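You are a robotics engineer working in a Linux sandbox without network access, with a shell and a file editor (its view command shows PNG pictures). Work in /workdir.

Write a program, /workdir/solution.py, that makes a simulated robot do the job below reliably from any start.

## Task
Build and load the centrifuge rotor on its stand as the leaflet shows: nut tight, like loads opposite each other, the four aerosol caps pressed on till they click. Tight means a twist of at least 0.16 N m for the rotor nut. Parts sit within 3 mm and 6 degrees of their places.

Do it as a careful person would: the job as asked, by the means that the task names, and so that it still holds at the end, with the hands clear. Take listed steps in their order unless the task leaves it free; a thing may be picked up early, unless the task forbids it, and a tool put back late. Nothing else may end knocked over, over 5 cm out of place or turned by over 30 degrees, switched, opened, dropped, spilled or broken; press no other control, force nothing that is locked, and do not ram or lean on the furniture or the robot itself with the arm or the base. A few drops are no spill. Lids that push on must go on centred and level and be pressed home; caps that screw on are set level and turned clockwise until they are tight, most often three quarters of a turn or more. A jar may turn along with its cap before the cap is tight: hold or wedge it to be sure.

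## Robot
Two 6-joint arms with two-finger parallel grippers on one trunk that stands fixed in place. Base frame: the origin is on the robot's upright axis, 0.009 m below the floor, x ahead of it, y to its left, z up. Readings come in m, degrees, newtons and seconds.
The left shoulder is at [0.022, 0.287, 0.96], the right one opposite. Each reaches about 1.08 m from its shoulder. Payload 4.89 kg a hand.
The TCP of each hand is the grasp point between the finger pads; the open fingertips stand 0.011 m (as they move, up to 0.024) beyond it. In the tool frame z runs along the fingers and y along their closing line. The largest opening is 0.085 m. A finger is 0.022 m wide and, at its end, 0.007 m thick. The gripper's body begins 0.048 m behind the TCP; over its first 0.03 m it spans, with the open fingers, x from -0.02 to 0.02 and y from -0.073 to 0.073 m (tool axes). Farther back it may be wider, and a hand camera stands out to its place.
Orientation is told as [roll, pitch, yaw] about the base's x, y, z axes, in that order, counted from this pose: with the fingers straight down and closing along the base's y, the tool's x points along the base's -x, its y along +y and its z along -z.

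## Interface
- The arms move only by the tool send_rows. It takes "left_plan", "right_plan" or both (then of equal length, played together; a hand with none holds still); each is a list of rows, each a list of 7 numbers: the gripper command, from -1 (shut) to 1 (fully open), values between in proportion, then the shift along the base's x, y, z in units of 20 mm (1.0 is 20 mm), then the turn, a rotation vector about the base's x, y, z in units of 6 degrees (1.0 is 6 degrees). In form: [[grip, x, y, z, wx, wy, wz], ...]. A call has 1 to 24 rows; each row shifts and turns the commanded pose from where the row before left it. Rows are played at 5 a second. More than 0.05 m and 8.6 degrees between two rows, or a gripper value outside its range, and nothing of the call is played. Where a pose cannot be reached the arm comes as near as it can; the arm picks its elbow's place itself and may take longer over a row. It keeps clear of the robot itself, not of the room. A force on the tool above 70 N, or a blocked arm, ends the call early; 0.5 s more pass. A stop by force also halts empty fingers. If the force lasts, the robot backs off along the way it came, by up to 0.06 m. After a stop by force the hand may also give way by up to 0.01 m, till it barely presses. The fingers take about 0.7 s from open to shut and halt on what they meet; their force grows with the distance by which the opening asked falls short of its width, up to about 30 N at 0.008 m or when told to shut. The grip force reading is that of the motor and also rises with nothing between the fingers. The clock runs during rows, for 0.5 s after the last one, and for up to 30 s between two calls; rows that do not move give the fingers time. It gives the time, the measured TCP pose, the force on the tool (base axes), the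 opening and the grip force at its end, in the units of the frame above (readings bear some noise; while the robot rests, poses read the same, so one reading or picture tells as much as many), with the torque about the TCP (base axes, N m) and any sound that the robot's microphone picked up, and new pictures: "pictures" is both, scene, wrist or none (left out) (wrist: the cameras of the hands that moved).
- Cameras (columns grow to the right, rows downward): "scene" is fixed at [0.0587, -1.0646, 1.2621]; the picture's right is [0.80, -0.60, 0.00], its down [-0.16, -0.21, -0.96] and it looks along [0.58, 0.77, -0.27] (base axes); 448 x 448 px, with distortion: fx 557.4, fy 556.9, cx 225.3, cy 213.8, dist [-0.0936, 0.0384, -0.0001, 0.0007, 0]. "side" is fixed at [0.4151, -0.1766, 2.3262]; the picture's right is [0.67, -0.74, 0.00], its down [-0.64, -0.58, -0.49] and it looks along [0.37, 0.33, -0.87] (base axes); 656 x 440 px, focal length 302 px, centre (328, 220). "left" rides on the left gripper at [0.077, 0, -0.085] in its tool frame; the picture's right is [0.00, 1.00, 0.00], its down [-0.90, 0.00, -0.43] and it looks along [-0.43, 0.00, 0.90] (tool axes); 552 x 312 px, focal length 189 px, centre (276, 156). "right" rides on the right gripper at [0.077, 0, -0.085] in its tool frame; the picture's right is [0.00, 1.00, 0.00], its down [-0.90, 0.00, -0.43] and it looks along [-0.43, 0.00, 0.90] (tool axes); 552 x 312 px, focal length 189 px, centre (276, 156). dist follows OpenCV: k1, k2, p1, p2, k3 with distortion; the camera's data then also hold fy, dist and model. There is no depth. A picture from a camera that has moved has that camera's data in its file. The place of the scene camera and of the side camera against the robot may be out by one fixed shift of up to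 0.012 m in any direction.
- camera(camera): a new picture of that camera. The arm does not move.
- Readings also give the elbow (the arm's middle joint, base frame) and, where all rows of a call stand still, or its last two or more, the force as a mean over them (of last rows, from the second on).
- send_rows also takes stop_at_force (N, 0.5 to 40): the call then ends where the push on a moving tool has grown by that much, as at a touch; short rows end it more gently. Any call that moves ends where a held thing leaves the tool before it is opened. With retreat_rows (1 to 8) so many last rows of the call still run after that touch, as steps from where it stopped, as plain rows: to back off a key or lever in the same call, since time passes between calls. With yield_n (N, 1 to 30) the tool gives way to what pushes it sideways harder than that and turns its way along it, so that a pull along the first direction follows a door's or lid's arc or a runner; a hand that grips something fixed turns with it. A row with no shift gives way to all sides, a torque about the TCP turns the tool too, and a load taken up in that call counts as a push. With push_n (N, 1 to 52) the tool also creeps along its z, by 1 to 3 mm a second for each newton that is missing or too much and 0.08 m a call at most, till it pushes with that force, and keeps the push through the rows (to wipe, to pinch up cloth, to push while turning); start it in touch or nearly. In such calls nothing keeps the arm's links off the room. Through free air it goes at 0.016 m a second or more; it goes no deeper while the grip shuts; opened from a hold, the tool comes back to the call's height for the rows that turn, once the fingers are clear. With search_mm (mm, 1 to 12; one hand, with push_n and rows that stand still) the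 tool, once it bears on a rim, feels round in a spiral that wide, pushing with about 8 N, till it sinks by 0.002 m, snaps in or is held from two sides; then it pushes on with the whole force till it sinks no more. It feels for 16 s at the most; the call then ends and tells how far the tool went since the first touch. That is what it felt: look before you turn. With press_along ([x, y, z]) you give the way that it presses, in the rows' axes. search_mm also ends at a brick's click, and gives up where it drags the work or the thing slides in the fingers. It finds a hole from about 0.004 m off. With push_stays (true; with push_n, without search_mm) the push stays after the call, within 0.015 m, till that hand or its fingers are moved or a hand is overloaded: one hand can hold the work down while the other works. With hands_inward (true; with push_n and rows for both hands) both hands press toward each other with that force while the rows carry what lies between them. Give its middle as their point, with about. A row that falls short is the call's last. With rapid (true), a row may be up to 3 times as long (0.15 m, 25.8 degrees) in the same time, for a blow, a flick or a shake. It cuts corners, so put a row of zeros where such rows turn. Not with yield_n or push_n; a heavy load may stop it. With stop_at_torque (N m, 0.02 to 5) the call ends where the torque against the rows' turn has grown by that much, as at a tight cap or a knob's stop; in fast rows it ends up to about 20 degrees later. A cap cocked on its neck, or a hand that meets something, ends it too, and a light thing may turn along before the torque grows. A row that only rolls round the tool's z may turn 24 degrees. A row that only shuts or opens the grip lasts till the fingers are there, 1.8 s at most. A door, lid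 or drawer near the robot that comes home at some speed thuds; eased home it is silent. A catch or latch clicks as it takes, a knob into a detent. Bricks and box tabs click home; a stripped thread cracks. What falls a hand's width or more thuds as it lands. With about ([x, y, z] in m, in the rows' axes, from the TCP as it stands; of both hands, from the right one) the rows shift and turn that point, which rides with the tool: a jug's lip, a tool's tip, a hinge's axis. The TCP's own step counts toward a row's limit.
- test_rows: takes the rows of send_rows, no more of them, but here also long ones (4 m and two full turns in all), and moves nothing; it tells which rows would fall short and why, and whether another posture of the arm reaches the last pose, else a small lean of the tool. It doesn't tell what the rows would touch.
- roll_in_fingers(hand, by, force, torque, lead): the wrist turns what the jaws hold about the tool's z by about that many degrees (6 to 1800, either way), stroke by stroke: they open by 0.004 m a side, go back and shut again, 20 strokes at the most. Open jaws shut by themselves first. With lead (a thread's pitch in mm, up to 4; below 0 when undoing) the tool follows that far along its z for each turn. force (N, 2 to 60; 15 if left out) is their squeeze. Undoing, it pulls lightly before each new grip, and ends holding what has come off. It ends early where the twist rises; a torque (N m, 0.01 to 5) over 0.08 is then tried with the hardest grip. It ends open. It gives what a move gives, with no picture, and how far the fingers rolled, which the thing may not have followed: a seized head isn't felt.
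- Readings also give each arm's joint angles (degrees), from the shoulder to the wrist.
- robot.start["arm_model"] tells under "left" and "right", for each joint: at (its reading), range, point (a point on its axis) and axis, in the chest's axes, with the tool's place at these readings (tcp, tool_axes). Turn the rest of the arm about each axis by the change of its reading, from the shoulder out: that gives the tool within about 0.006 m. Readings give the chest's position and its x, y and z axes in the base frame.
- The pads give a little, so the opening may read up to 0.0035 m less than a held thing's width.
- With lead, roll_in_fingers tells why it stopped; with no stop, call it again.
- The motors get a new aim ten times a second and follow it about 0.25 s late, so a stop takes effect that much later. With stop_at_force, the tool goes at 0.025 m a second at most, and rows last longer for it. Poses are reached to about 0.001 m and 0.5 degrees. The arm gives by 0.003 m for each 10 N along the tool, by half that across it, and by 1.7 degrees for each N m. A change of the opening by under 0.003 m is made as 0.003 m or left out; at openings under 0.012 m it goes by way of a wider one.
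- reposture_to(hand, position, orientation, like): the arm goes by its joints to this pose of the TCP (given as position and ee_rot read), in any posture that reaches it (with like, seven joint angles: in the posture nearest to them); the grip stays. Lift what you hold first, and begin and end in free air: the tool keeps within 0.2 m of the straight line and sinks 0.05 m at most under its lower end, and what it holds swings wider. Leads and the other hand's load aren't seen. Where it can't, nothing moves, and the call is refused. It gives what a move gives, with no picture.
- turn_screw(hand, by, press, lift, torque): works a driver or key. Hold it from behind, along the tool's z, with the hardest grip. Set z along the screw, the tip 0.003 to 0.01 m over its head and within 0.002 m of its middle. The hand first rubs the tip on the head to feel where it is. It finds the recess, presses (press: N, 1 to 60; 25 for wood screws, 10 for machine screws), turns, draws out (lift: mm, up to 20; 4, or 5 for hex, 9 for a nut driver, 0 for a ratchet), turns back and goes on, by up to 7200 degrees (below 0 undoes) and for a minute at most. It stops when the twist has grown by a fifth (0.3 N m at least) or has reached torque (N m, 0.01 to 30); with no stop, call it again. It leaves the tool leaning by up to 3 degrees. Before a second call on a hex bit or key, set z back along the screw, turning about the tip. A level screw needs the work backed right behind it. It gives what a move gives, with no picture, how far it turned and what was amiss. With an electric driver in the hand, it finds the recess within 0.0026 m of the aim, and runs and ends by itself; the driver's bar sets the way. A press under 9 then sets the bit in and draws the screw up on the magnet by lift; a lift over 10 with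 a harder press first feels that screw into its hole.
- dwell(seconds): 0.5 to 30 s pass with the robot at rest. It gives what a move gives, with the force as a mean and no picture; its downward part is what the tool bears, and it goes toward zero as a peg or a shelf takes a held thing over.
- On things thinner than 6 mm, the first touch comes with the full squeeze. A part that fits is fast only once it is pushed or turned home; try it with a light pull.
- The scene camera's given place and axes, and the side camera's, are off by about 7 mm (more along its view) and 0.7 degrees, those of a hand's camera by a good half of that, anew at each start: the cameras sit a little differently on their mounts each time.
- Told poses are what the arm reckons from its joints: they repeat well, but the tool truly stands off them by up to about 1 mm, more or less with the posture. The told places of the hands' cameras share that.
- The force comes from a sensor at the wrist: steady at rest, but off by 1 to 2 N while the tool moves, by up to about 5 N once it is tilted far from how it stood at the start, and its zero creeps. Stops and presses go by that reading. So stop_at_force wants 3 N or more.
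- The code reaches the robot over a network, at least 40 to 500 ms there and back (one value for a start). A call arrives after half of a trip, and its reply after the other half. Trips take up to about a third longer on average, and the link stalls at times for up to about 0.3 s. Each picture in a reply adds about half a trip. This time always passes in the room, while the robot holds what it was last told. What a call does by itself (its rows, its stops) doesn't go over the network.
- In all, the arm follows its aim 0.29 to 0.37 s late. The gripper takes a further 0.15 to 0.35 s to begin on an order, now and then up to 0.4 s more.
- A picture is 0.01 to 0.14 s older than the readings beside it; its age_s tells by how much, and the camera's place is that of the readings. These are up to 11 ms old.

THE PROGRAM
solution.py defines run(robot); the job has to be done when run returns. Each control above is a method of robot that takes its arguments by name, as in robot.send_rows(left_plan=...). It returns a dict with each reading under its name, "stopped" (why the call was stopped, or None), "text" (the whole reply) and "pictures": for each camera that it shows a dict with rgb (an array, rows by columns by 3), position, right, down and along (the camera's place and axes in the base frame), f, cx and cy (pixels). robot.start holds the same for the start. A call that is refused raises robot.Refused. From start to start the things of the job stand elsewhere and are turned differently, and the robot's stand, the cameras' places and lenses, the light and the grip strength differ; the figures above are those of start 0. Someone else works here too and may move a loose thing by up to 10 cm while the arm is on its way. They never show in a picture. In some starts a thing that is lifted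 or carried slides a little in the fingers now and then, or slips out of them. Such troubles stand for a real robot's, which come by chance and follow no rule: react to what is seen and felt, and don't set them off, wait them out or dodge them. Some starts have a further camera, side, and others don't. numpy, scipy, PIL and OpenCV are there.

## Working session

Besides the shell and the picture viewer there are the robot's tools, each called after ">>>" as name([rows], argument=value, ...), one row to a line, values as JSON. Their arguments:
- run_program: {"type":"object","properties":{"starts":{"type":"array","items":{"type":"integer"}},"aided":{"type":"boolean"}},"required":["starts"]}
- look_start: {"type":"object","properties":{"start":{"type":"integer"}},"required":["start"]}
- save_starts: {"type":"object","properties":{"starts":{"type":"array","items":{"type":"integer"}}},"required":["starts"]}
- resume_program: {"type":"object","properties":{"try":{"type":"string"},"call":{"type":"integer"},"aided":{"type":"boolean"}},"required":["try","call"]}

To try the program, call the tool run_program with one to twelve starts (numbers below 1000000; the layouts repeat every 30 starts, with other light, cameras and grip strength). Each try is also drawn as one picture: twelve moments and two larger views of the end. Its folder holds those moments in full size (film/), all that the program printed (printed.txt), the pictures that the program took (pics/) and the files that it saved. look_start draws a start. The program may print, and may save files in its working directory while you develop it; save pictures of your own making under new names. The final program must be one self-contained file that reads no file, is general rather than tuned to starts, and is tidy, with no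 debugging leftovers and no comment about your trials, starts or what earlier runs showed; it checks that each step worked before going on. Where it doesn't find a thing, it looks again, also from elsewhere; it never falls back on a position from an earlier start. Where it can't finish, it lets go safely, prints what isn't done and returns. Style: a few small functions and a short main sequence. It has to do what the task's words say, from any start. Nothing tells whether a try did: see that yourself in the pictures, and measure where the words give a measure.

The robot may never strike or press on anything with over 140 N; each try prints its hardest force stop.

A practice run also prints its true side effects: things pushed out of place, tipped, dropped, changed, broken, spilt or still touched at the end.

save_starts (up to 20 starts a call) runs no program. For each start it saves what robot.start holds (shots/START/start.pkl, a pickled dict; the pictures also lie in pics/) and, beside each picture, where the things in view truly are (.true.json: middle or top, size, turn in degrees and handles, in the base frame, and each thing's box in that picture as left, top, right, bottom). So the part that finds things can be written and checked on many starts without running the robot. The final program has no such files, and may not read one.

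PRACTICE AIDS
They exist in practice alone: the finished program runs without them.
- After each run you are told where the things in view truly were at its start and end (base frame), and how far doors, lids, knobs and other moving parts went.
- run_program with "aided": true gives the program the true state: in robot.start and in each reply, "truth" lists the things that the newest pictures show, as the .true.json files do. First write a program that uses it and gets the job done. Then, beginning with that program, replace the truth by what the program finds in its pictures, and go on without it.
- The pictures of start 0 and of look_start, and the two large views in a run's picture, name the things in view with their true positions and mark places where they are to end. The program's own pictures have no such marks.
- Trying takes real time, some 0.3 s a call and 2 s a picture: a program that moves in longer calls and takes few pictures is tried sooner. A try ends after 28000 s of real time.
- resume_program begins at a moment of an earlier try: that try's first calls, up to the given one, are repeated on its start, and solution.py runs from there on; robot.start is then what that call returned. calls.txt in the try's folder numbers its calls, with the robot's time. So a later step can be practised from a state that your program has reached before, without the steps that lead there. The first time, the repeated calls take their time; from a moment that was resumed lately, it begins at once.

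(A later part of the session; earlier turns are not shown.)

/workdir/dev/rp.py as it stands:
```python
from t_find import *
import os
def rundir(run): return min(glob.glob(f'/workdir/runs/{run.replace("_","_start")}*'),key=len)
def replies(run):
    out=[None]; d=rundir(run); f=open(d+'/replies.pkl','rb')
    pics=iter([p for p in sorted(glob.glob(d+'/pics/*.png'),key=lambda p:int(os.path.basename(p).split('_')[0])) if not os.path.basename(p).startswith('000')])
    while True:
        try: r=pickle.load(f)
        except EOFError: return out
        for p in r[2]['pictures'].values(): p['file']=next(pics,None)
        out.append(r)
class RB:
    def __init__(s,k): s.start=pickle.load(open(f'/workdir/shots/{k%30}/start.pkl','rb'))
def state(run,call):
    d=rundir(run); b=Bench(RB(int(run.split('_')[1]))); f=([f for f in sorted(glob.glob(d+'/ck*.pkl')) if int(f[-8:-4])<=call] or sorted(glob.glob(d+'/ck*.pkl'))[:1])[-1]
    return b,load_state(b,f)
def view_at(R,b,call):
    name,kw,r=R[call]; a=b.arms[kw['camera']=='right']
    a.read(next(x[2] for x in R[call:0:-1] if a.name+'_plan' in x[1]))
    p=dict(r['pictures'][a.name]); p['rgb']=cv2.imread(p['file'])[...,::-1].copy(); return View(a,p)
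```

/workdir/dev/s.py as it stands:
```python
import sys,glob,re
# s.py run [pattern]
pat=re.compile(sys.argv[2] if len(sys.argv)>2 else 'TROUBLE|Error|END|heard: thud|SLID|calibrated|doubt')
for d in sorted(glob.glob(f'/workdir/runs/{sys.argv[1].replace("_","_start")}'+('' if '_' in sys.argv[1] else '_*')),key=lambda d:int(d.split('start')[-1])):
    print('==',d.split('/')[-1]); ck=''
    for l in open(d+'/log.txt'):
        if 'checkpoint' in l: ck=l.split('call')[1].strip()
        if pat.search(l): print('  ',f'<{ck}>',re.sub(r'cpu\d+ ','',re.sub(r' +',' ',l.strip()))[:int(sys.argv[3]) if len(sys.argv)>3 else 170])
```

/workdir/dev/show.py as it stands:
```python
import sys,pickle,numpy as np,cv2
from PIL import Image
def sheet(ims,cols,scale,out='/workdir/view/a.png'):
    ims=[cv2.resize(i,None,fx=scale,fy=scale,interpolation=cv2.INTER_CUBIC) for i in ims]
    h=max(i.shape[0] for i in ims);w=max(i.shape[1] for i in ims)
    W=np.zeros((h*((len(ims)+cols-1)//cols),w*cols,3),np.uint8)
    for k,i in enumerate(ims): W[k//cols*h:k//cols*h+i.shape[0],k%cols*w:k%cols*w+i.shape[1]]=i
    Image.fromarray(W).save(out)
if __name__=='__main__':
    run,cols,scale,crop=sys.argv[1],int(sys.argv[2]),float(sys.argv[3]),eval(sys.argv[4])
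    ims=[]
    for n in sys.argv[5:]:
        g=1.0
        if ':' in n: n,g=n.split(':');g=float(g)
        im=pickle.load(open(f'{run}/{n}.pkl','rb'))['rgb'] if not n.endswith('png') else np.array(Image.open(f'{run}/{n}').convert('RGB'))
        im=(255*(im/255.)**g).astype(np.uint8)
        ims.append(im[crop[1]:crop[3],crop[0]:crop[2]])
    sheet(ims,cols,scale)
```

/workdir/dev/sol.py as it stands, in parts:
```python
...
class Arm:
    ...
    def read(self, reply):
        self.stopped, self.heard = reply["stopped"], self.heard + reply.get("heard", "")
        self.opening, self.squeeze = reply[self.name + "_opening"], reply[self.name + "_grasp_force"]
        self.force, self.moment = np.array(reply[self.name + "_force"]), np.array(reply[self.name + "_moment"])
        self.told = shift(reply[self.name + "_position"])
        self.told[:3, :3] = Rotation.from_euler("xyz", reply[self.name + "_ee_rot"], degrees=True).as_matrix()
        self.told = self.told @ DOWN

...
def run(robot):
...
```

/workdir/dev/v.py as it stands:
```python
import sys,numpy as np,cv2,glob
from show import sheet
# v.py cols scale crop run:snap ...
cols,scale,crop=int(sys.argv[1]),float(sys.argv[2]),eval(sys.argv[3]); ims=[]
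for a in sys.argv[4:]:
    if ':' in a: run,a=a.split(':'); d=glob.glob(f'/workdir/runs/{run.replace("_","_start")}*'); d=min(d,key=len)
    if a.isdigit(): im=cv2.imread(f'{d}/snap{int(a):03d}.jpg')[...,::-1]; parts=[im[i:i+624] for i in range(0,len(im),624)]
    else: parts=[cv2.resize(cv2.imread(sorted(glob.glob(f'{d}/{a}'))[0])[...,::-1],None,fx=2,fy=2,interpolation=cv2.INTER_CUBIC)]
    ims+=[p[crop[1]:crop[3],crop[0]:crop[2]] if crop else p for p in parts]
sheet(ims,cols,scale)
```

```bash
cd /workdir/dev && python s.py 011 'TROUBLE|Error|END|thud|SLID|calibrated' 130
```

```text
== 011_start30
   <> 58s calibrated 0.87 [ 3.5 -3.1 5.5] [ -0.1 0.3 746.4] [ 5. -5.3 0.2] [ 0.1 -0.3 746.7] []
   <339 cap> 859s !! TROUBLE the cap lies the other way round
   <339 cap> 899s !! TROUBLE the cap's closed end is down
   <339 cap> 937s !! TROUBLE the part is no longer between the fingers
   <339 cap> 956s !! TROUBLE the cap lies the other way round
   <339 cap> 980s !! TROUBLE the part is no longer between the fingers
   <339 cap> 999s !! TROUBLE the cap lies the other way round
   <339 cap> 1007s END maxrss 243
== 011_start31
   <> 45s calibrated 0.829 [ 3.2 -2. 2. ] [ -0. -0.1 744.6] [2.5 0.4 0.5] [ 0.1 0.2 744.3] []
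   <34 cross> 135s !! TROUBLE the cross doesn't go in
   <34 cross> 223s !! TROUBLE the cross doesn't go in
   <34 cross> 254s hold 0.428 [-0.1 -0.2 -0.3] [-0.1, 0.6, -0.0] 0.593 [ 0.4 -0.2 -1.7] [0.2, 0.0, 0.0] SLID
   <473 cap> 954s !! TROUBLE the cap lies the other way round
   <523 level> 1255s !! TROUBLE a bucket doesn't stay level
   <523 level> 1404s !! TROUBLE a bucket doesn't stay level
   <523 level> 1513s !! TROUBLE a bucket doesn't stay level
   <523 level> 1676s !! TROUBLE a bucket doesn't stay level
   <523 level> 1745s END maxrss 242
== 011_start32
   <> 49s calibrated 0.778 [-1.2 1.3 -3.5] [ 0.2 0.1 740.3] [-3.7 -0.3 -2.2] [ -0.2 -0.1 740.4] []
   <34 cross> 75s #41 r16 [898. -72.4 931.8] [-0.2, -9.6, 14.0] F [0.1, -0.7, 0.8] M [0.12, 0.03, 0.02] o 0.0255 0.1 STOP row 11 (right hand): t
   <34 cross> 75s !! TROUBLE the right arm was stopped on its way: stopped in row 11 (right hand): the held thing left the tool; the commanded p
   <34 cross> 77s !! TROUBLE the part slipped out of the fingers
   <381 cap> 872s hold 0.289 [ 0.2 -0.5 -0.1] [0.0, 0.5, 0.0] 0.428 [-7.1 0.6 14.6] [0.0, 24.0, 0.0] SLID
   <381 cap> 875s !! TROUBLE the cap's closed end is down
   <381 cap> 888s !! TROUBLE something is in the way on the bench
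   <381 cap> 896s !! TROUBLE something is in the way on the bench
   <381 cap> 907s !! TROUBLE something is in the way on the bench
   <381 cap> 918s !! TROUBLE something is in the way on the bench
   <381 cap> 926s !! TROUBLE something is in the way on the bench
   <381 cap> 933s END maxrss 238
== 011_start33
   <> 51s calibrated 0.857 [1.4 6.1 7.5] [ -0.2 -0.1 742.5] [-0.5 -2.2 3.3] [ 0.2 0.1 742.5] ['bucket']
   <169 bucket> 432s hold 0.619 [-0.1 0.5 0.1] [0.3, 1.4, -0.4] 0.744 [-1.9 0.6 2.4] [0.3, 1.3, -0.3] SLID
   <198 yellow adapter> 492s !! TROUBLE the fingers didn't close on the part
   <198 yellow adapter> 518s !! TROUBLE the fingers didn't close on the part
   <198 yellow adapter> 544s !! TROUBLE the fingers didn't close on the part
   <198 yellow adapter> 570s !! TROUBLE the fingers didn't close on the part
   <198 yellow adapter> 596s !! TROUBLE the fingers didn't close on the part
   <198 yellow adapter> 621s !! TROUBLE the fingers didn't close on the part
   <198 yellow adapter> 630s END maxrss 229
== 011_start34
   <> 49s calibrated 0.881 [-1. 1.6 3.4] [ -0.1 -0.3 739.7] [ 4.6 -1.9 10.5] [ 0.1 0.3 740.3] []
   <34 cross> 70s !! TROUBLE the part is no longer between the fingers
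   <420 cap> 922s !! TROUBLE there is no clear way for the arm
   <460 level> 1236s !! TROUBLE a bucket doesn't stay level
   <460 level> 1420s !! TROUBLE a bucket doesn't stay level
   <460 level> 1502s END maxrss 234
== 011_start36
   <> 55s calibrated 0.852 [ 3.2 1. -2.8] [ 0.2 0.1 738.4] [ 2.1 4.1 -7.7] [ -0.2 -0.1 737.7] []
   <151 bucket> 400s !! TROUBLE the part slipped out of the fingers
   <180 bucket> 441s !! TROUBLE a part is no longer where it was
   <401 cap> 941s hold 0.283 [ 0.8 -0.2 -0. ] [0.0, 0.5, 0.1] 0.845 [ 2.4 -0.1 5.6] [0.2, -0.8, -0.3] SLID
   <456 cap> 1066s hold 0.282 [ 0.1 -0.3 -0. ] [-0.0, -0.9, 0.0] 0.832 [ 1.1 -0.3 5.3] [0.0, -2.7, -0.1] SLID
   <456 cap> 1085s !! TROUBLE the cap lies the other way round
   <456 cap> 1115s #485 r24 [736. 38. 991.4] [-7.9, 38.2, 109.6] F [-1.3, 0.3, -0.4] M [0.0, -0.09, 0.05] o 0 20 STOP row 10 (right hand): the 
   <456 cap> 1115s !! TROUBLE the part slipped out of the fingers
   <456 cap> 1134s !! TROUBLE the cap lies the other way round
   <456 cap> 1172s !! TROUBLE the cap's closed end is down
   <456 cap> 1181s #516 r24 [749. 5.9 850.6] [0.5, 28.5, -59.8] F [1.0, -1.5, -0.6] M [0.17, 0.12, 0.04] o 0 31 STOP row 24 (right hand): the h
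   <456 cap> 1181s !! TROUBLE the part slipped out of the fingers
   <456 cap> 1200s !! TROUBLE the cap lies the other way round
   <456 cap> 1207s END maxrss 239
== 011_start38
   <> 49s calibrated 0.886 [ 1.4 4.9 -2.3] [ -0.1 -0.2 734.2] [ 3.1 0.3 -4.9] [ 0.1 0.2 734.3] []
   <203 yellow adapter> 508s !! TROUBLE the part slipped out of the fingers
   <203 yellow adapter> 543s hold 0.384 [-0.6 0.2 -0.1] [-0.0, -0.8, -0.1] 0.658 [-5.5 0.6 3.5] [-0.2, 0.3, -0.4] SLID
   <264 red adapter> 628s #272 l17 [922.9 57.1 964. ] [0.4, -27.9, -62.2] F [0.3, -0.4, -0.1] M [0.02, 0.09, 0.01] o 0 33.8 STOP row 11 (left hand): th
   <264 red adapter> 628s !! TROUBLE the part slipped out of the fingers
   <264 red adapter> 690s !! TROUBLE a part is no longer where it was
   <264 red adapter> 713s hold 0.378 [-0.5 0.5 0.1] [0.0, 0.2, -0.0] 0.521 [11. 0.1 3.9] [0.0, -8.6, -0.0] SLID
   <418 red tube> 1021s !! TROUBLE the red tube doesn't go in
   <418 red tube> 1151s !! TROUBLE the red tube doesn't go in
   <418 red tube> 1281s !! TROUBLE the red tube doesn't go in
   <418 red tube> 1410s !! TROUBLE the red tube doesn't go in
   <418 red tube> 1418s !! TROUBLE something is in the way on the bench
   <418 red tube> 1426s !! TROUBLE something is in the way on the bench
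   <418 red tube> 1440s END maxrss 240
== 011_start39
   <> 44s calibrated 0.884 [ 0.7 -4.2 -2.1] [ -0.1 -0.1 737.6] [0.9 1.1 6.1] [ 0.1 0.1 737.7] []
   <35 cross> 143s !! TROUBLE the cross doesn't go in
   <35 cross> 180s !! TROUBLE the fingers didn't close on the part
   <421 cap> 859s !! TROUBLE the cap lies the other way round
   <421 cap> 875s !! TROUBLE the cap lies the other way round
   <421 cap> 893s !! TROUBLE the cap lies the other way round
   <421 cap> 950s !! TROUBLE the cap's closed end is down
   <517 cap> 1030s !! TROUBLE the cap lies the other way round
   <517 cap> 1080s !! TROUBLE the cap's closed end is down
   <517 cap> 1115s hold 0.706 [1.4 0.2 0.2] [0.1, -0.4, -0.1] 0.834 [1.2 0.3 0.9] [0.2, -0.1, -0.2] SLID
   <517 cap> 1139s !! TROUBLE the cap's closed end is down
   <694 level> 1494s !! TROUBLE a bucket doesn't stay level
   <694 level> 1679s !! TROUBLE a bucket doesn't stay level
   <694 level> 1850s !! TROUBLE a bucket doesn't stay level
   <694 level> 1999s !! TROUBLE a bucket doesn't stay level
   <694 level> 2169s !! TROUBLE a bucket doesn't stay level
   <694 level> 2338s !! TROUBLE a bucket doesn't stay level
   <694 level> 2344s END maxrss 234
```

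```bash
cd /workdir/dev && cat > l.sh <<'E'
#!/bin/bash
# l.sh run from_time to_time [grep] [width]
awk -v a=$2 -v b=$3 '{t=$1+0} t>=a && t<=b' /workdir/runs/${1/_/_start}/log.txt | cut -d' ' -f1,3- | grep -E "${4:-.}" | sed -E "s/ +/ /g; s/, /,/g; s/'press_along': \[0,0,-1\]//; s/'stop_at_force'/saf/; s/\((left|right) hand\)//; s/ M \[[^]]*\]//; s/'push_n': ([0-9]+\.?[0-9]?)[0-9]*/push \1/; s/np.float64//g" | cut -c1-${5:-150}
E
chmod +x l.sh; ./l.sh 011_34 960 1130 'swing|checkpoint|push' 120; ./l.sh 011_34 1030 1075 '#' 120
```

```text
971s [130] swing [0.6 0.1 0.2] [0.0,-0.4,-0.1] now -0.482 0.613
984s #454 r3 {push 7.6,,'search_mm': 4} [826.7 -75. 862.9] [1.7,-61.0,-1.4] F [0.0,-2.7,3.4] o 0.0588 38.1 STOP row 3 : 
986s #455 r4 {push 13.6,} [826.7 -74.8 861.9] [1.8,-61.5,-1.5] F [0.3,-3.5,12.8] o 0.0588 38.9 
988s #456 r4 {push 17.9,} [826.6 -74.4 861.2] [0.6,-61.3,-0.5] F [0.5,-2.8,16.8] o 0.0588 38.9 heard: snap
989s #457 r4 {push 3.6,} [827. -75.2 861.6] [1.3,-61.0,-1.0] F [0.3,-3.1,2.9] o 0.0588 38.4 
992s [131] swing [-0.2 0.2 0. ] [-0.0,0.9,0.1] now 0.43 0.432
992s == checkpoint call 460 level
999s [133] swing [-0.3 -1.5 -0. ] [0.0,3.8,0.0] now 4.65 0.636
999s [134] swing [-0.2 -0. 0.1] [-0.0,-0.4,-0.8] now 2.86 0.669
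999s [135] swing [-1.3 0.5 -0. ] [0.0,1.0,-0.7] now 1.49 0.651
999s [136] swing [-0.9 -0.3 -0. ] [-0.0,-1.1,-0.5] now -0.673 0.564
1043s [137] swing [ 0.6 0.3 -0.1] [0.0,2.1,0.4] now 2.1 0.68
1043s [138] swing [ 0.8 0.5 -0.2] [-0.0,2.6,-0.3] now 2.59 0.655
1043s [139] swing [ 0.2 0.5 -0.2] [0.1,0.6,-0.5] now 2.14 0.717
1043s [140] swing [-0.3 0.4 -0.2] [-0.0,-1.5,-0.1] now -2.13 0.608
1124s [141] swing [-0. 0.3 -0.2] [-0.0,1.7,-0.4] now 1.74 0.63
1124s [142] swing [-0.1 -0. 0.1] [-0.0,2.4,0.2] now 2.41 0.648
1124s [143] swing [ 0.6 -0.4 -0. ] [0.0,2.3,0.3] now 2.31 0.641
1124s [144] swing [-0.3 0.6 0. ] [-0.0,-2.2,0.1] now -2.23 0.617
1031s #475 l1 {saf: 4} [904. 2.1 886.3] [-3.0,-19.9,1.3] F [-0.5,0.0,0.0] o 0.0533 0 
1033s #476 l1 [903.9 2. 886.2] [-3.0,-19.9,1.2] F [-0.2,0.0,0.3] o 0.0429 38.7 
1035s #477 l3 [904.3 -2.1 886.3] [-0.1,-20.0,0.5] F [-0.7,1.0,0.5] o 0.0429 38.9 
1036s #478 l1 [904.3 -2.1 886.4] [-0.1,-20.0,0.6] F [-0.3,0.8,0.0] o 0.0536 0.2 
1038s #479 l3 [913.8 -2.2 935.4] [-0.1,-20.0,0.6] F [-0.5,0.2,-0.1] o 0.0536 0.1 
1040s #481 l3 [879.4 -76.6 982.4] [0.0,-32.4,5.1] F [-0.3,0.5,-0.6] o 0.0853 0.1 
1043s #483 l10 [896.4 -45.9 982. ] [-0.2,-32.5,-65.2] F [-0.7,0.1,0.9] o 0.0853 0.1 
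1050s #485 l24 [ 479.7 519.8 1068.9] [0.0,-0.1,0.1] F [0.3,-0.3,0.5] o 0.0853 0 
1055s #486 r23 [980.7 -71.5 919.2] [-0.3,-27.7,1.3] F [0.2,-1.4,0.5] o 0.0699 0 
1057s #487 r1 {saf: 4} [981. -72.2 883.9] [-0.1,-27.7,1.2] F [0.5,-1.1,0.6] o 0.0699 0.1 
1059s #488 r1 [981. -72.3 884.3] [0.0,-27.7,1.1] F [0.6,-1.1,0.4] o 0.0588 38.7 
1061s #489 r2 [978.2 -72.2 883.8] [0.0,-30.1,1.1] F [0.1,-1.7,0.5] o 0.0588 38.6 
1062s #490 r1 [978.2 -72.2 883.8] [0.0,-30.1,1.1] F [0.4,-1.3,0.4] o 0.0697 0.1 
1064s #491 r3 [986.6 -72.4 933.6] [0.0,-30.1,1.1] F [0.2,-1.4,-0.5] o 0.0697 0 
1070s #493 r23 [ 480.8 -519.7 1069.9] [0.0,0.0,0.1] F [1.0,-1.0,-0.7] o 0.0697 0.1 
```

```bash
cd /workdir/dev && for r in 31 34 39; do echo == $r; sed -n '/checkpoint call [0-9]* level/,$p' ../runs/011_start$r/log.txt | grep swing | sed -E 's/.*now ([-0-9.e]*) .*/\1/' | xargs printf "%.1f " | xargs -n 4 | tr '\n' '|'; echo; done; for r in 30 31 32 34 36 38 39; do echo == $r; sed '/checkpoint call [0-9]* level/,$d' ../runs/011_start$r/log.txt | grep -E "swing|checkpoint" | sed -E 's/.*now ([-0-9.e]*) .*/\1/; s/.*call [0-9]* (.)[a-z]* ?(.?).*/|\1\2/' | awk '/\|/{printf "%s ",$1; next}{printf "%.1f ",$1}' | cut -c1-420; echo; done
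```

```text
== 31
-6.2 -4.6 -1.6 0.8|-3.0 -2.5 -2.5 2.7|-1.2 -1.1 -2.5 2.8|-2.2 -2.0 -2.5 2.8|-1.4 -1.6 -2.5 -0.3|-1.8 -2.1 -2.5 0.2|-2.7 -1.2 -2.6 1.4|-1.1 -2.2 -2.5 2.7|-2.6 -1.5 -1.5 -0.1|-0.3 -2.0 -2.5 0.2|-1.4 -2.2 -2.5 1.2|-2.6 -1.3 -2.4 2.0|-2.4 -2.2 0.1 2.8|-2.5 -0.9 -2.0 1.6|-2.8 -1.3 -2.5 2.8|-2.6 -2.2 -0.4 2.9|-2.5 -1.3 -2.5 -0.3|-0.7 -2.2 -0.1 0.1|-1.3 -0.4 -0.5 0.9|
== 34
4.7 2.9 1.5 -0.7|2.1 2.6 2.1 -2.1|1.7 2.4 2.3 -2.2|1.7 2.5 2.2 -2.3|1.9 2.6 1.4 -0.3|2.3 2.4 2.3 -0.8|1.7 1.6 2.7 -2.1|1.9 2.4 2.2 -0.1|1.8 2.5 2.2 -2.1|1.7 0.8 0.9 -0.1|
== 39
-5.7 -1.8 2.9 1.8|-2.8 -2.1 2.2 2.2|-2.8 -2.2 2.1 0.6|-2.4 -2.0 2.3 -2.1|-2.5 -2.3 2.2 -2.5|-2.5 -2.3 2.2 -2.3|-2.5 -2.6 2.3 -2.5|-2.4 -0.7 2.2 -2.5|-2.4 -2.5 2.2 -2.5|-1.3 -1.9 2.1 -2.6|-2.5 -2.5 2.2 -2.6|-2.5 -2.4 2.2 -2.7|-2.6 -2.5 2.3 0.3|-2.5 -2.6 2.4 -2.5|-2.5 -2.3 1.0 0.3|-0.9 -2.4 2.1 -2.6|-2.5 -2.2 2.3 -2.8|-2.6 -2.3 2.1 -0.5|-2.2 -2.5 2.3 -2.5|-2.6 -2.6 2.2 0.4|-1.2 -2.0 2.2 -2.4|-2.6 -2.0 2.1 -2.6|-1.8 -2.5 2.2 -2.8|-2.6 -2.6 2.2 -2.6|
== 30
|f |c |n |b |b |b |b |ya -0.9 -0.4 |ya -1.3 -0.8 |ra -0.3 2.1 |ra 0.1 0.8 |rt 1.4 -1.0 |yt 1.4 1.3 |yt 1.4 2.2 |yt 1.8 2.3 |yt 2.4 2.7 |rt 0.6 0.6 |c -0.4 0.0 |c 2.1 

== 31
|f |c |n |b |b |b |b |ya -0.5 0.7 |ya -0.2 1.0 |ra -0.4 -1.2 |ra 0.0 0.1 |rt -0.0 -2.7 |yt 0.6 2.5 |yt 2.6 1.0 |yt 1.1 2.2 |yt 2.1 0.5 |rt -0.5 1.9 |c -3.1 -2.7 |c -0.9 -2.5 |c -1.5 -0.7 |c 1.3 1.0 

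== 32
|f |c |n |b |b |b |b |ya -0.6 -1.2 |ya -0.2 1.1 |ra -0.5 0.5 |ra -0.3 2.6 |rt 0.1 -0.5 |yt -0.9 1.4 |yt 0.6 -0.9 |yt 0.5 1.0 |yt 0.5 1.1 |rt 1.9 -2.7 |c -1.9 -2.4 

== 34
|f |c |n |b |b |b |b |ya -0.0 0.2 |ya -0.1 0.4 |ra 1.4 1.8 |ra -0.0 -1.5 |rt 1.8 2.3 |yt 0.7 -2.2 |yt -2.5 0.8 |yt 0.3 -0.1 |yt 0.0 0.8 |rt -0.8 -0.1 |c 3.1 0.9 |c 2.6 3.2 |c 0.8 0.5 |c -0.5 0.4 

== 36
|f |c |n |b |b |b |b |ya -0.1 -1.2 |ya 0.1 0.2 |ra 2.1 1.2 |ra 0.1 1.0 |rt 0.0 -0.9 |yt -0.5 1.0 |yt 1.1 -2.6 |yt 0.6 2.0 |yt 1.6 -3.0 |rt 1.2 1.1 |c -2.2 -1.8 |c -1.7 -1.2 |c -2.0 -0.8 |c 0.8 

== 38
|f |c |n |b |b |b |b |ya -0.2 -0.1 |ya -0.0 1.4 |ra -0.8 0.1 |ra 0.9 1.7 |rt 1.5 -0.3 |yt 1.3 -1.2 |yt -1.0 -0.8 |yt 1.1 0.8 |yt 0.7 1.9 |rt 1.6 1.9 -1.7 0.5 1.0 0.8 1.0 0.6 0.3 -0.5 1.1 1.6 1.5 1.2 1.2 1.6 

== 39
|f |c |n |b |b |b |b |ya -0.0 -2.0 |ya -0.3 0.5 |ra 1.0 2.5 |ra 0.4 -3.7 |rt 1.5 -1.3 |yt -1.9 -2.3 |yt 0.6 1.9 |yt -1.9 1.5 |yt 2.0 2.3 |rt 0.2 0.3 |c -2.8 -3.0 -2.4 |c -0.6 -0.9 -0.5 -1.8 |c 1.2 1.5 |c -0.1 2.5 
```

```bash
cd /workdir/dev && for r in 30 31 32 33 34 36 38 39; do echo == $r; grep -E " drive" ../runs/011_start$r/log.txt | cut -d' ' -f3- | sed 's/, /,/g' | cut -c1-330; done; ./l.sh 011_31 52 105 . 135; ./l.sh 011_31 250 275 'lowered|eased|target|seated' 135;  ./l.sh 011_39 60 200 'lowered|eased|target|seated|TROU|close|hold' 135
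```

```text
== 30
drive [(3,0.68),(4,0.68),(5,0.68),(5,0.68),(6,0.68),(8,0.64),(13,0.58),(89,0.62),(1,0.68),(3,0.68)]
[1] drive [849.6 -39.1   0. ] 3.32
== 31
drive [(0,0.55)]
[1] drive [889.5 -26.2   0. ] 0.497
== 32
drive [(5,0.68),(6,0.68),(6,0.68),(7,0.67),(12,0.57),(89,0.59),(3,0.69),(4,0.68),(5,0.68),(5,0.69)]
[1] drive [879.2  32.3   0. ] 3.25
== 33
drive [(79,0.55),(81,0.56),(86,0.58),(5,0.75),(6,0.75),(6,0.75),(7,0.75),(7,0.75),(7,0.75),(8,0.75),(8,0.76),(18,0.58),(21,0.59),(24,0.57),(26,0.55)]
[1] drive [882.9 208.1   0. ] 8.2
== 34
drive [(82,0.58),(83,0.61),(88,0.66),(88,0.65),(89,0.65),(90,0.65),(0,0.67),(4,0.61),(7,0.56)]
[1] drive [910.5 -73.    0. ] 0.24
== 36
drive [(90,0.69),(0,0.71),(1,0.72),(2,0.71),(2,0.71),(2,0.7),(3,0.71),(4,0.69),(11,0.56),(85,0.62),(88,0.67)]
[1] drive [956.3  29.5   0. ] 0.88
== 38
drive [(82,0.73),(82,0.73),(82,0.73),(83,0.73),(83,0.75),(83,0.75),(84,0.74),(85,0.75),(2,0.6),(6,0.58),(74,0.58)]
[1] drive [896.1 -86.8   0. ] 84.7
== 39
drive [(70,0.73),(72,0.72),(73,0.72),(73,0.73),(73,0.72),(74,0.72),(75,0.72),(75,0.72),(76,0.71),(83,0.63),(2,0.56),(5,0.56),(6,0.56),(10,0.56),(12,0.57),(38,0.55),(43,0.55),(45,0.56),(53,0.57),(56,0.57),(66,0.69)]
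[1] drive [923.6 130.8   0. ] 70
54s #31 r9 [896.7 -14.8 877.2] [-0.1,-37.3,55.6] F [-0.3,0.3,-1.1] o 0.0852 0 
56s #33 r8 [903.6 -28.1 877.4] [0.1,-37.6,-4.7] F [-0.5,-0.3,-0.4] o 0.0852 0.1 
56s drive [(0,0.55)]
56s [1] drive [889.5 -26.2 0. ] 0.497
56s == checkpoint call 34 fetch
56s == checkpoint call 34 cross
56s plan cross 3.51 right (35,10,0) [ 912.2 -340.1 0. ] [889.5 -26.2 50. ] True
61s #35 r12 [ 927.3 -330.2 847.8] [0.0,-10.1,34.0] F [0.0,0.4,-0.5] o 0.0464 0 
61s [2] pick cross [-0.1 0.7 0. ] [ 0. 0. 17.8] 0.666
62s #37 r1 [ 910.4 -340.2 829.6] [0.0,-10.1,33.9] F [-0.4,0.0,0.0] o 0.0464 0.1 
65s #38 r1 {saf: 4} [ 910.4 -341.6 794.6] [0.0,-10.1,34.0] F [-0.1,0.4,0.1] o 0.0464 0 
65s [3] close [0.3 0.8 0. ] [ 0. 0. 12.6] 0.505
67s #40 r1 [ 910.2 -341.4 794.7] [0.0,-10.0,33.6] F [0.0,0.4,0.0] o 0.0348 33.5 
72s #41 r18 [872. 26.2 924.4] [0.3,-9.8,15.4] F [-0.7,-0.1,-4.3] o 0.0348 34.1 
73s #43 r2 [886.9 -26.8 925.3] [0.0,-10.0,14.9] F [-0.2,0.8,-4.6] o 0.0348 33.4 
73s hold 0.412 [ 0.2 0. -0.2] [0.1,0.4,0.2] 0.509 [ 0.5 -0. -1.2] [0.2,-0.1,0.2] 
73s [4] held
73s [5] target stand [-0.5 -0.9 0. ] [0.0,0.0,0.0] 0.637
78s #45 r16 {saf: 4} [886.4 -27.8 858.9] [0.2,-10.4,15.4] F [-0.3,0.4,-5.4] o 0.0348 34 STOP row 10 : touch
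78s lowered [ 0.3 0. 14.4] [0.1,0.0,-0.1]
80s #46 r10 {push 1.4,} [886.6 -27.8 854.5] [0.3,-10.2,19.6] F [2.1,2.7,-3.0] o 0.0348 34 
83s #47 r10 {push 1.4,} [886.5 -26.8 851.8] [-0.2,-10.3,11.9] F [2.1,-2.4,-2.7] o 0.0348 33.9 
86s #48 r10 {push 1.4,} [886. -28.2 850.6] [0.2,-10.2,26.6] F [1.0,-2.6,-3.1] o 0.0356 33.8 
88s #49 r10 {push 1.4,} [886.1 -26.7 850.1] [-0.1,-10.1,4.2] F [0.1,-0.5,-0.8] o 0.0356 34 
88s eased [-0.1 0.3 5.6] [-0.2,0.3,-11.3]
90s #50 r4 [870.8 25.1 922.9] [0.2,-10.4,14.7] F [-0.4,-0.4,-4.8] o 0.0356 34 
91s #52 r2 [886.1 -27. 924.7] [0.1,-10.5,15.4] F [-0.2,0.6,-4.8] o 0.0356 33.4 
91s hold 0.143 [0.3 0.5 0. ] [-0.1,-0.5,-0.1] 0.173 [ 2.1 -0.1 -0.5] [0.0,0.6,-0.0] 
91s [6] held
91s [7] target stand [-0. -0.2 0. ] [0.0,0.0,0.0] 0.601
95s #54 r16 {saf: 4} [887.2 -28.4 886.7] [-0.2,-10.0,15.5] F [-0.2,0.2,-5.0] o 0.0356 33.9 STOP row 8 : touch
95s lowered [ 0.8 -0.3 42.1] [-0.1,-0.2,0.1]
104s #55 r3 {push 1.2,,'search_mm': 4} [885.7 -27.9 860.9] [-0.2,-10.0,15.5] F [-0.3,-0.2,-2.1] o 0.0356 33.8 STOP row 3 : it sank and 
104s eased [-0.7 0.2 16.3] [-0.1,-0.2,0.1]
105s #56 r4 [871.9 25.3 924.8] [-0.2,-10.0,15.5] F [-0.4,-0.1,-4.6] o 0.0356 33.9 
254s [30] target stand [-0. 0. 0.] [0.0,0.0,0.0] 0.627
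261s lowered [0.4 0.3 1.4] [0.1,0.0,-0.0]
263s [31] target stand [0.2 0.2 0. ] [0.0,0.0,0.0] 0.661
263s [32] seated cross 0.67
76s [3] close [-0.3 -0. 0. ] [ 0. 0. -6.7] 0.654
83s hold 0.607 [ 0.1 0.1 -0.2] [0.1,0.2,0.0] 0.628 [ 0.2 -0. -0.4] [0.1,-0.0,-0.0] 
83s [5] target stand [ 0.3 -0.3 0. ] [0.0,0.0,0.0] 0.78
88s lowered [-0.2 -0. 12.2] [-0.2,0.4,-0.2]
99s eased [-1.3 -0.1 7.1] [0.1,-0.2,-11.8]
102s hold 0.247 [-0.1 0.2 -0. ] [-0.1,0.1,-0.1] 0.334 [-11.5 0.1 -7.6] [-0.2,24.5,0.1] 
102s [7] target stand [-0. -0.2 0. ] [0.0,0.0,0.0] 0.391
106s lowered [ 0.7 0.3 41.5] [0.1,-0.2,-0.1]
114s eased [-0.8 0.1 16. ] [0.2,0.0,-0.1]
116s hold 0.249 [0.1 0.1 0. ] [0.0,0.2,-0.1] 0.307 [-12. -0.3 -8.2] [0.1,23.8,0.1] 
116s [9] target stand [-0.1 -0. 0. ] [0.0,0.0,0.0] 0.344
120s lowered [-0.5 -0.6 41.8] [-0.3,0.3,-0.1]
132s eased [-2.3 -1.6 17.1] [-0.1,0.0,-0.2]
135s hold 0.279 [ 0.1 0.2 -0. ] [-0.1,-0.0,-0.0] 0.345 [-11.9 0.1 -7.9] [-0.1,24.0,-0.0] 
135s [11] target stand [0.2 0.2 0. ] [0.0,0.0,0.0] 0.326
139s lowered [ 0.4 0.6 26.1] [-0.1,-0.1,0.1]
143s eased [ 0.7 0.5 17.3] [-0.5,-0.1,0.1]
143s !! TROUBLE the cross doesn't go in
145s hold 0.287 [0.2 0. 0. ] [0.1,-0.2,-0.0] 0.338 [-11.6 0.4 -8.1] [-0.0,24.3,-0.2] 
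148s hold 0.261 [-0.1 0.2 0. ] [-0.0,-0.2,-0.1] 0.276 [-11.8 0.1 -6.1] [-0.0,24.0,0.0] 
152s lowered [ 0.3 -0.2 1.4] [0.2,-0.1,0.1]
178s [16] close [-0.3 0.1 0. ] [ 0. 0. -246.] 0.153
180s !! TROUBLE the fingers didn't close on the part
```

```bash
cd /workdir/dev && cat > st.py <<'E'
import sys,glob,re,collections
import numpy as np
D=collections.defaultdict(list)
for d in sorted(glob.glob(f'/workdir/runs/{sys.argv[1]}_*')):
    kind=None
    for l in open(d+'/log.txt'):
        m=re.search(r'checkpoint call \d+ (.*)',l)
        if m: kind=m.group(1)
        m=re.search(r'\[(\d+)\] (seated|pick|close|tight)\b.* ([-0-9.e]+)$',l.strip())
        if m: D[m.group(2),kind].append((float(m.group(3)),d.split('start')[-1]+':'+m.group(1)))
        m=re.search(r' hold ([0-9.]+)',l)
        if m: D['hold',kind].append((float(m.group(1)),d.split('start')[-1]+'@'+l.split()[0]))
        m=re.search(r' (lowered|eased) \[ *\S+ +\S+ +([-0-9.]+)',l)
        if m: D[m.group(1),kind].append((-float(m.group(2)),d.split('start')[-1]+'@'+l.split()[0]))
for k in sorted(D):
    if len(sys.argv)>2 and not re.search(sys.argv[2],k[0]): continue
    v=sorted(D[k])
    if k[0] in('lowered','eased'): print(*k,len(v),' '.join('%.0f'%-a for a,b in v if a<-2.5)[:170],'| med %.1f'%-np.median([a for a,b in v]))
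    else: print(*k,len(v),'med %.2f'%np.median([a for a,b in v]),' '.join('%.2f(%s)'%x for x in v[:4]))
E
python st.py 011
```

```text
close bucket 35 med 0.78 0.55(32:37) 0.63(33:34) 0.64(32:31) 0.67(32:25)
close cap 34 med 0.69 0.06(30:119) 0.11(30:114) 0.29(31:131) 0.39(34:118)
close cross 14 med 0.58 0.08(34:3) 0.14(31:16) 0.15(39:16) 0.26(32:6)
close nut 8 med 0.73 0.62(31:34) 0.67(33:9) 0.71(36:9) 0.72(38:9)
close red adapter 16 med 0.90 0.46(38:70) 0.63(31:77) 0.71(34:58) 0.78(38:73)
close red tube 17 med 0.77 0.62(32:67) 0.64(31:119) 0.72(31:89) 0.72(34:70)
close yellow adapter 23 med 0.96 0.53(34:52) 0.65(38:52) 0.68(38:49) 0.81(32:43)
close yellow tube 28 med 0.81 0.70(34:94) 0.70(31:101) 0.76(34:88) 0.77(38:97)
eased bucket 6 55 55 | med -1.6
eased cap 11 4 | med -0.0
eased cross 15 18 17 17 16 16 16 13 13 13 12 7 6 | med 13.2
eased nut 2  | med 0.1
eased red adapter 2  | med -3.5
eased red tube 17 70 69 69 69 69 69 69 69 69 69 69 69 69 69 69 69 | med 69.2
eased yellow tube 4  | med -0.5
hold bucket 36 med 0.73 0.53(32@507s) 0.62(33@432s) 0.63(31@525s) 0.64(32@534s)
hold cap 54 med 0.68 0.28(36@1066s) 0.28(36@941s) 0.29(32@872s) 0.35(32@877s)
hold cross 26 med 0.25 0.13(31@194s) 0.14(31@212s) 0.14(31@122s) 0.14(31@182s)
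hold nut 8 med 0.75 0.62(33@132s) 0.68(31@276s) 0.74(36@125s) 0.74(38@102s)
hold red adapter 15 med 0.83 0.38(38@713s) 0.71(34@567s) 0.75(31@650s) 0.77(30@561s)
hold red tube 41 med 0.72 0.51(31@862s) 0.51(32@658s) 0.53(36@702s) 0.62(32@811s)
hold yellow adapter 16 med 0.87 0.38(38@543s) 0.71(36@594s) 0.77(31@619s) 0.77(30@531s)
hold yellow tube 28 med 0.76 0.59(32@753s) 0.61(31@743s) 0.63(38@815s) 0.67(31@812s)
lowered bucket 36 55 55 55 55 55 55 | med -0.8
lowered cap 42 65 61 59 53 53 52 7 6 6 6 6 6 6 5 5 5 5 5 5 5 5 4 4 | med 4.4
lowered cross 23 42 42 42 42 42 39 38 37 32 26 25 14 13 12 4 3 | med 14.4
lowered nut 8 4 4 | med 0.2
lowered red adapter 15 43 42 4 | med -0.8
lowered red tube 35 70 70 70 70 70 70 70 70 70 70 70 70 70 69 69 69 69 31 19 | med 30.8
lowered yellow adapter 16  | med -0.8
lowered yellow tube 28 52 52 49 48 | med -0.0
pick bucket 36 med 0.79 0.01(36:24) 0.62(34:21) 0.64(32:36) 0.64(32:24)
pick cap 45 med 0.79 0.50(30:118) 0.51(31:130) 0.56(31:138) 0.61(32:102)
pick cross 14 med 0.72 0.17(31:14) 0.21(39:14) 0.35(32:5) 0.66(33:2)
pick nut 8 med 0.80 0.75(31:33) 0.77(39:25) 0.80(36:8) 0.80(32:11)
pick red adapter 17 med 0.95 0.53(38:66) 0.53(38:69) 0.69(38:72) 0.92(39:75)
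pick red tube 17 med 0.79 0.67(31:88) 0.70(34:69) 0.71(36:99) 0.74(38:78)
pick yellow adapter 23 med 0.96 0.69(38:48) 0.69(38:51) 0.80(33:51) 0.83(33:60)
pick yellow tube 28 med 0.84 0.55(34:87) 0.62(31:112) 0.65(30:87) 0.70(36:81)
seated bucket 32 med 0.77 0.59(32:23) 0.62(32:35) 0.66(32:29) 0.70(32:41)
seated cap 16 med 0.59 0.25(36:119) 0.42(34:132) 0.43(31:143) 0.43(34:110)
seated cross 8 med 0.64 0.19(36:7) 0.21(32:10) 0.27(39:24) 0.62(34:10)
seated nut 8 med 0.76 0.69(32:16) 0.71(31:38) 0.72(34:16) 0.74(30:13)
seated red adapter 14 med 0.86 0.31(38:77) 0.73(31:81) 0.77(34:68) 0.83(36:62)
seated red tube 13 med 0.81 0.56(32:101) 0.63(31:123) 0.65(36:104) 0.70(34:104)
seated yellow adapter 15 med 0.94 0.72(32:47) 0.80(30:50) 0.81(32:53) 0.83(38:56)
seated yellow tube 28 med 0.75 0.30(31:117) 0.41(31:105) 0.50(36:86) 0.55(39:110)
tight nut 8 med 0.71 0.47(34:17) 0.59(31:39) 0.60(39:31) 0.69(32:17)
```

```bash
cd /workdir/dev && python v.py 3 0.72 "(250,0,850,520)" 011_36:7 011_32:10 011_39:24 011_31:14 011_32:5 011_38:77 011_31:117 011_36:119 011_33:52; ./l.sh 011_36 60 115 'lowered|eased|hold|seated|push' 130; ./l.sh 011_32 70 135 'lowered|eased|hold|seated|match|pick|close' 130
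```

```text
84s hold 0.639 [ 0.2 0.7 -0.3] [0.0,0.2,-0.0] 0.648 [ 0.3 0.6 -0.6] [0.1,0.1,-0.0] 
90s lowered [ 0.4 0.3 12.9] [-0.0,0.1,0.2]
93s #46 r10 {push 1.0,} [951.9 26.2 841.6] [-0.2,-30.0,35.3] F [0.1,0.6,-2.4] o 0.036 38.9 
96s #47 r10 {push 1.0,} [950.7 26.6 838.1] [-0.2,-30.3,26.6] F [4.4,0.6,-4.1] o 0.036 39 
96s eased [-0.5 0.4 -0.1] [0.0,-0.1,-4.4]
99s [7] seated cross 0.191
70s [3] close [0.4 0.1 0. ] [ 0. 0. 25.5] 0.596
87s match cross 0.41 [ 914.5 -146.4 23. ]
87s match cross 0.09 [1127.3 39.4 23. ]
87s match cross 0.09 [875.9 -70. 23. ]
87s match cross 0.19 [ 925.9 -149.9 23. ]
87s match cross 0.15 [ 893.5 -201.3 23. ]
87s match cross 0.18 [ 894.2 -139.7 23. ]
87s match cross 0.08 [1221.3 81.3 23. ]
87s match cross 0.15 [1096.8 290.6 23. ]
87s match cross 0.41 [ 914.5 -146.4 23. ]
87s match cross 0.09 [1127.3 39.4 23. ]
87s match cross 0.09 [875.9 -70. 23. ]
87s match cross 0.19 [ 925.9 -149.9 23. ]
87s match cross 0.15 [ 893.5 -201.3 23. ]
87s match cross 0.18 [ 894.2 -139.7 23. ]
87s match cross 0.08 [1221.3 81.3 23. ]
87s match cross 0.15 [1096.8 290.6 23. ]
87s match cross 0 [ 720.7 -242.4 23. ]
87s match cross 0 [784.3 283.5 23. ]
87s match cross 0 [880. 33.7 23. ]
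87s match cross 0 [ 722. -327.5 23. ]
87s match cross 0 [854.4 391.3 23. ]
87s match cross 0.1 [600. 262.5 23. ]
87s match cross 0.13 [549.9 295.3 23. ]
87s match cross 0 [ 720.8 -235.3 23. ]
87s match cross 0.02 [628.5 -58.7 23. ]
87s match cross 0.41 [ 914.4 -146.3 23. ]
87s match cross 0.09 [1120.6 42.1 23. ]
87s match cross 0.1 [925.5 -83.6 23. ]
118s match cross 0.41 [ 917.9 -152.5 23. ]
118s match cross 0.16 [583.3 262.9 23. ]
118s match cross 0 [648.9 419.7 23. ]
118s match cross 0.08 [1106.3 238.6 23. ]
118s match cross 0.17 [ 594.6 -129.7 23. ]
118s match cross 0.11 [583.1 194.1 23. ]
118s match cross 0.13 [586.8 140.5 23. ]
118s match cross 0.01 [ 749.6 -142.3 23. ]
118s match cross 0.41 [ 917.9 -152.5 23. ]
118s match cross 0.16 [583.3 262.9 23. ]
118s match cross 0 [648.9 419.7 23. ]
118s match cross 0.08 [1106.3 238.6 23. ]
118s match cross 0.17 [ 594.6 -129.7 23. ]
118s match cross 0.11 [583.1 194.1 23. ]
118s match cross 0.13 [586.8 140.5 23. ]
118s match cross 0.01 [ 749.6 -142.3 23. ]
118s match cross 0.13 [ 860.5 -138.6 23. ]
118s match cross 0.15 [588.4 82.9 23. ]
118s match cross 0.2 [ 905.6 -136.4 23. ]
118s match cross 0.11 [578.2 449.8 23. ]
118s match cross 0.14 [590.7 2.4 23. ]
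118s match cross 0.06 [1123.7 20.3 23. ]
118s match cross 0.39 [ 916.2 -154.5 23. ]
118s match cross 0.15 [592.6 -61.6 23. ]
118s match cross 0.2 [ 943. -103.2 23. ]
118s match cross 0.14 [ 596.2 -218.9 23. ]
118s match cross 0.06 [580.8 326.5 23. ]
118s match cross 0.02 [920.9 457.7 23. ]
```

View /workdir/view/a.png

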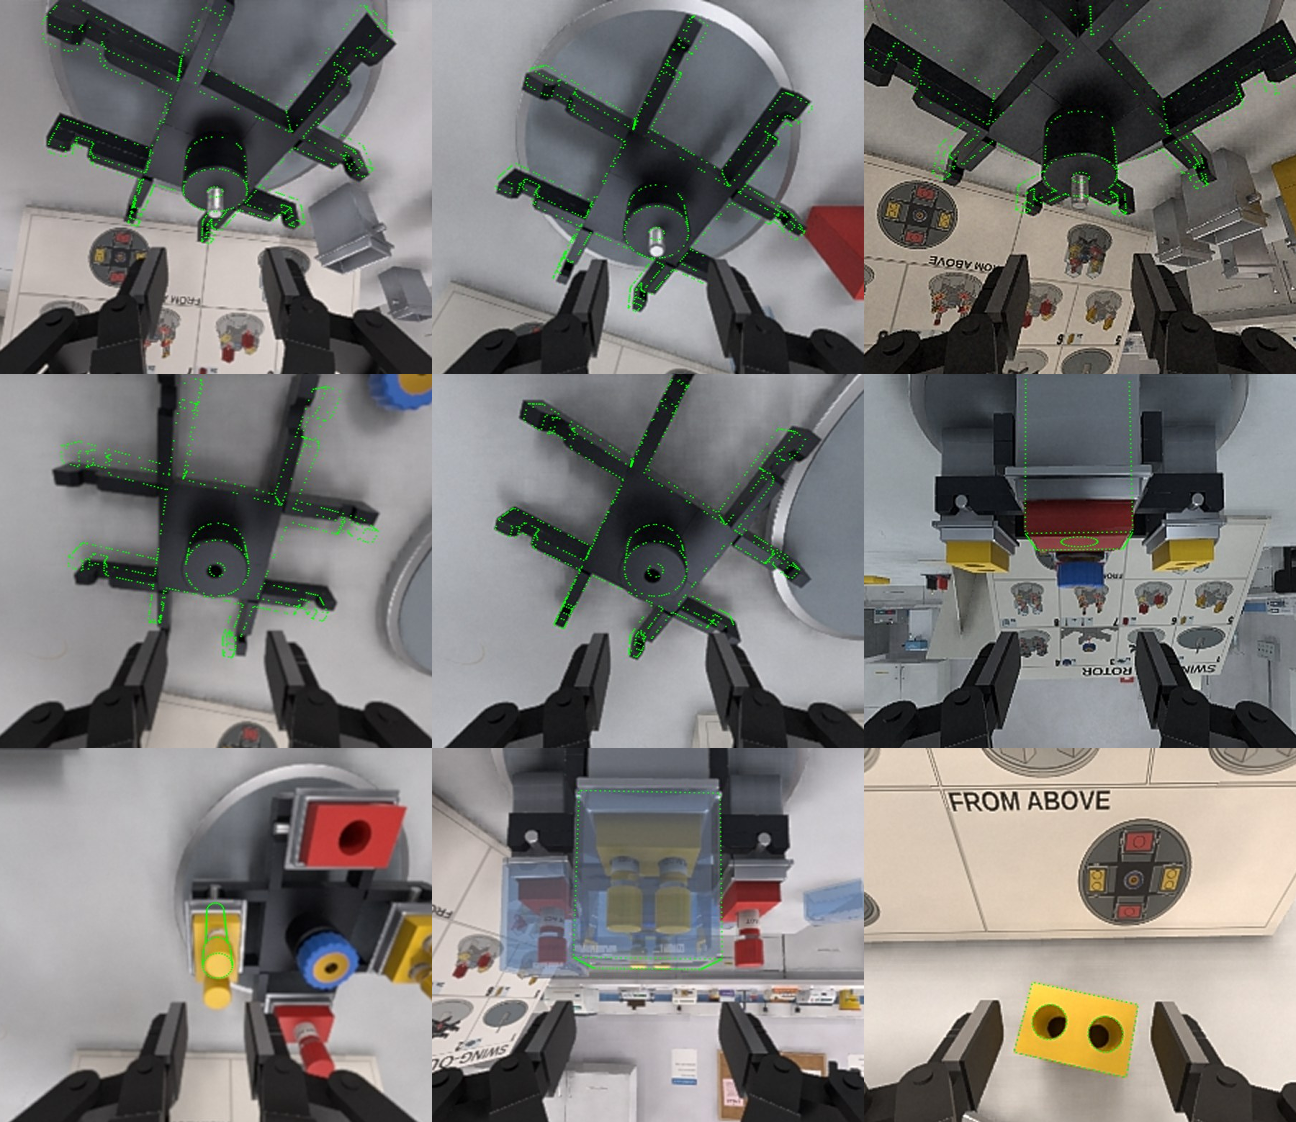

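```bash
cd /workdir/dev && for r in 30 31 32 34 36 39; do echo == $r; grep -E "mouth|pick cap|plan (aside )?cap|TROUBLE.*(cap|between|slipp)|snap$" ../runs/011_start$r/log.txt | cut -d' ' -f3- | sed -E 's/ +/ /g; s/.*heard: snap/SNAP;/; s/plan (aside )?cap [0-9.]* (.)[a-z]* \(([0-9]*), ([-0-9]*), [-0-9]*\) \[ ?([0-9]*)[.0-9]* ([-0-9]*)[.0-9]* ([-0-9]*).*(True|False)/\n\1\2\3\/\4 @\5,\6,\7 \8/; s/pick cap.*//; s/mouth \[ ?([-0-9]*)[.0-9]* ([-0-9]*).*/m\1,\2/; s/!! TROUBLE the (cap|part)//' | tr '\n' ' ' | sed 's/  */ /g'; echo; done
```

```text
== 30
m182,317 m132,260 m161,289 m162,318 l58/30 @749,340,21 True [99] m219,223 SNAP; l58/40 @637,153,21 True [105] m215,123 lies the other way round l58/40 @625,220,21 True [107] 's closed end is down aside l59/0 @842,35,254 False l58/-50 @694,103,21 True [113] is no longer between the fingers m214,218 l58/40 @635,68,21 True [116] m294,134 lies the other way round l58/-50 @694,102,21 True [118] is no longer between the fingers m212,217 l58/40 @635,68,21 True [121] m295,184 lies the other way round 
== 31
m212,261 m129,205 m238,181 m285,145 l58/30 @795,127,0 True [124] m206,353 SNAP; l58/-50 @743,9,21 True [130] m198,276 SNAP; l58/50 @721,355,21 False [136] m276,110 lies the other way round r58/40 @788,372,21 True [138] SNAP; l58/60 @745,227,21 True [144] m215,241 SNAP; 
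== 32
m286,132 m109,325 m154,188 m195,223 slipped out of the fingers l58/30 @771,418,0 True [102] m174,263 's closed end is down aside l59/0 @948,39,236 False aside l59/0 @727,205,112 False aside l59/0 @712,115,112 False aside l59/0 @695,35,112 False aside l59/0 @712,235,112 False aside l59/0 @757,190,112 False 
== 34
m129,336 m127,308 m290,197 m207,260 is no longer between the fingers r58/30 @741,260,0 True [105] m202,339 SNAP; l58/-50 @689,319,21 True [111] m188,277 SNAP; r58/-50 @744,210,21 True [117] m209,292 SNAP; l58/120 @948,94,21 False [123] m135,341 aside l59/0 @950,95,105 False r58/60 @665,-18,21 True [127] m224,274 SNAP; 
== 36
m206,147 m33,207 m197,258 m189,259 slipped out of the fingers l58/-40 @766,212,0 True [105] m215,218 SNAP; l58/100 @769,367,21 False [111] m61,302 r58/60 @710,27,21 True [114] m214,224 SNAP; l58/60 @656,201,21 True [120] m214,238 SNAP; l58/100 @814,261,21 False [126] m202,191 r58/50 @722,40,21 True [129] m308,132 lies the other way round r58/50 @757,-19,21 True [131] slipped out of the fingers m215,219 r58/50 @794,-9,21 True [134] m211,69 lies the other way round r58/60 @741,33,21 True [136] 's closed end is down aside r59/0 @884,29,258 False slipped out of the fingers m227,216 r58/60 @787,-10,21 True [141] m308,235 lies the other way round 
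== 39
m247,206 m150,291 m91,303 m159,173 l58/30 @758,483,21 True [123] m226,108 lies the other way round l58/30 @691,313,21 True [125] m219,105 lies the other way round l58/30 @951,514,21 True [127] m367,127 lies the other way round l58/-100 @722,251,21 False [129] l58/30 @725,253,21 True [132] 's closed end is down aside l59/0 @987,108,235 False l58/30 @742,249,21 True [138] SNAP; l58/40 @664,380,21 False [144] m202,59 lies the other way round l58/-50 @723,415,21 False [146] l42/10 @725,220,0 True [149] 's closed end is down aside l43/0 @946,197,233 False l58/40 @753,552,21 False [155] l42/10 @829,355,0 True [158] 's closed end is down aside l43/0 @946,197,234 False l58/-60 @937,581,21 False [164] l42/10 @830,490,0 True [167] SNAP; l42/-140 @724,220,69 False [173] l42/40 @724,254,29 True [176] SNAP; l58/120 @830,354,69 False [182] l58/50 @695,202,21 True [185] SNAP; 
```

```bash
cd /workdir/dev && cat > z.py <<'E'
# zoomed raw crops around the green outline of snaps: z.py cols size run:snap ...
import sys,re,glob,cv2,numpy as np,os
from show import sheet
from rp import rundir, replies
cols,size=int(sys.argv[1]),int(sys.argv[2]); ims=[]
for a in sys.argv[3:]:
    if ':' in a: run,a=a.split(':'); d=rundir(run); R=replies(run); log=open(d+'/log.txt').read()
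    over=a.endswith('o'); a=a.rstrip('o')
    im=cv2.imread(f'{d}/snap{int(a):03d}.jpg')[-624:].astype(int)
    ys,xs=np.nonzero((im[...,1]-np.maximum(im[...,0],im[...,2]))>50)
    call=int(re.findall(r'#(\d+) ',log[:log.index(f' [{a}] ')])[-1])+1
    raw=cv2.imread(list(R[call][2]['pictures'].values())[0]['file'])
    cx,cy=(xs.min()+xs.max())/4,(ys.min()+ys.max())/4; h=max(np.ptp(xs),np.ptp(ys))/4+10; k=size/(2*h)
    if over: raw=im.astype(np.uint8); cx*=2; cy*=2; k/=2
    o=cv2.warpAffine(raw,np.array([[k,0,size/2-k*cx],[0,k,size/2-k*cy]]),(size,size),flags=cv2.INTER_CUBIC)
    cv2.putText(o,f'{run[4:]}:{a}',(3,16),0,.55,(0,0,255),2); ims.append(o[...,::-1])
sheet(ims,cols,1)
E
python z.py 4 330 011_30:105 107 011_39:123 125 127 144 011_31:136 138 011_36:129 131 134 011_32:102 011_34:105 111 123 011_39:149
```

```text
(no output)
```

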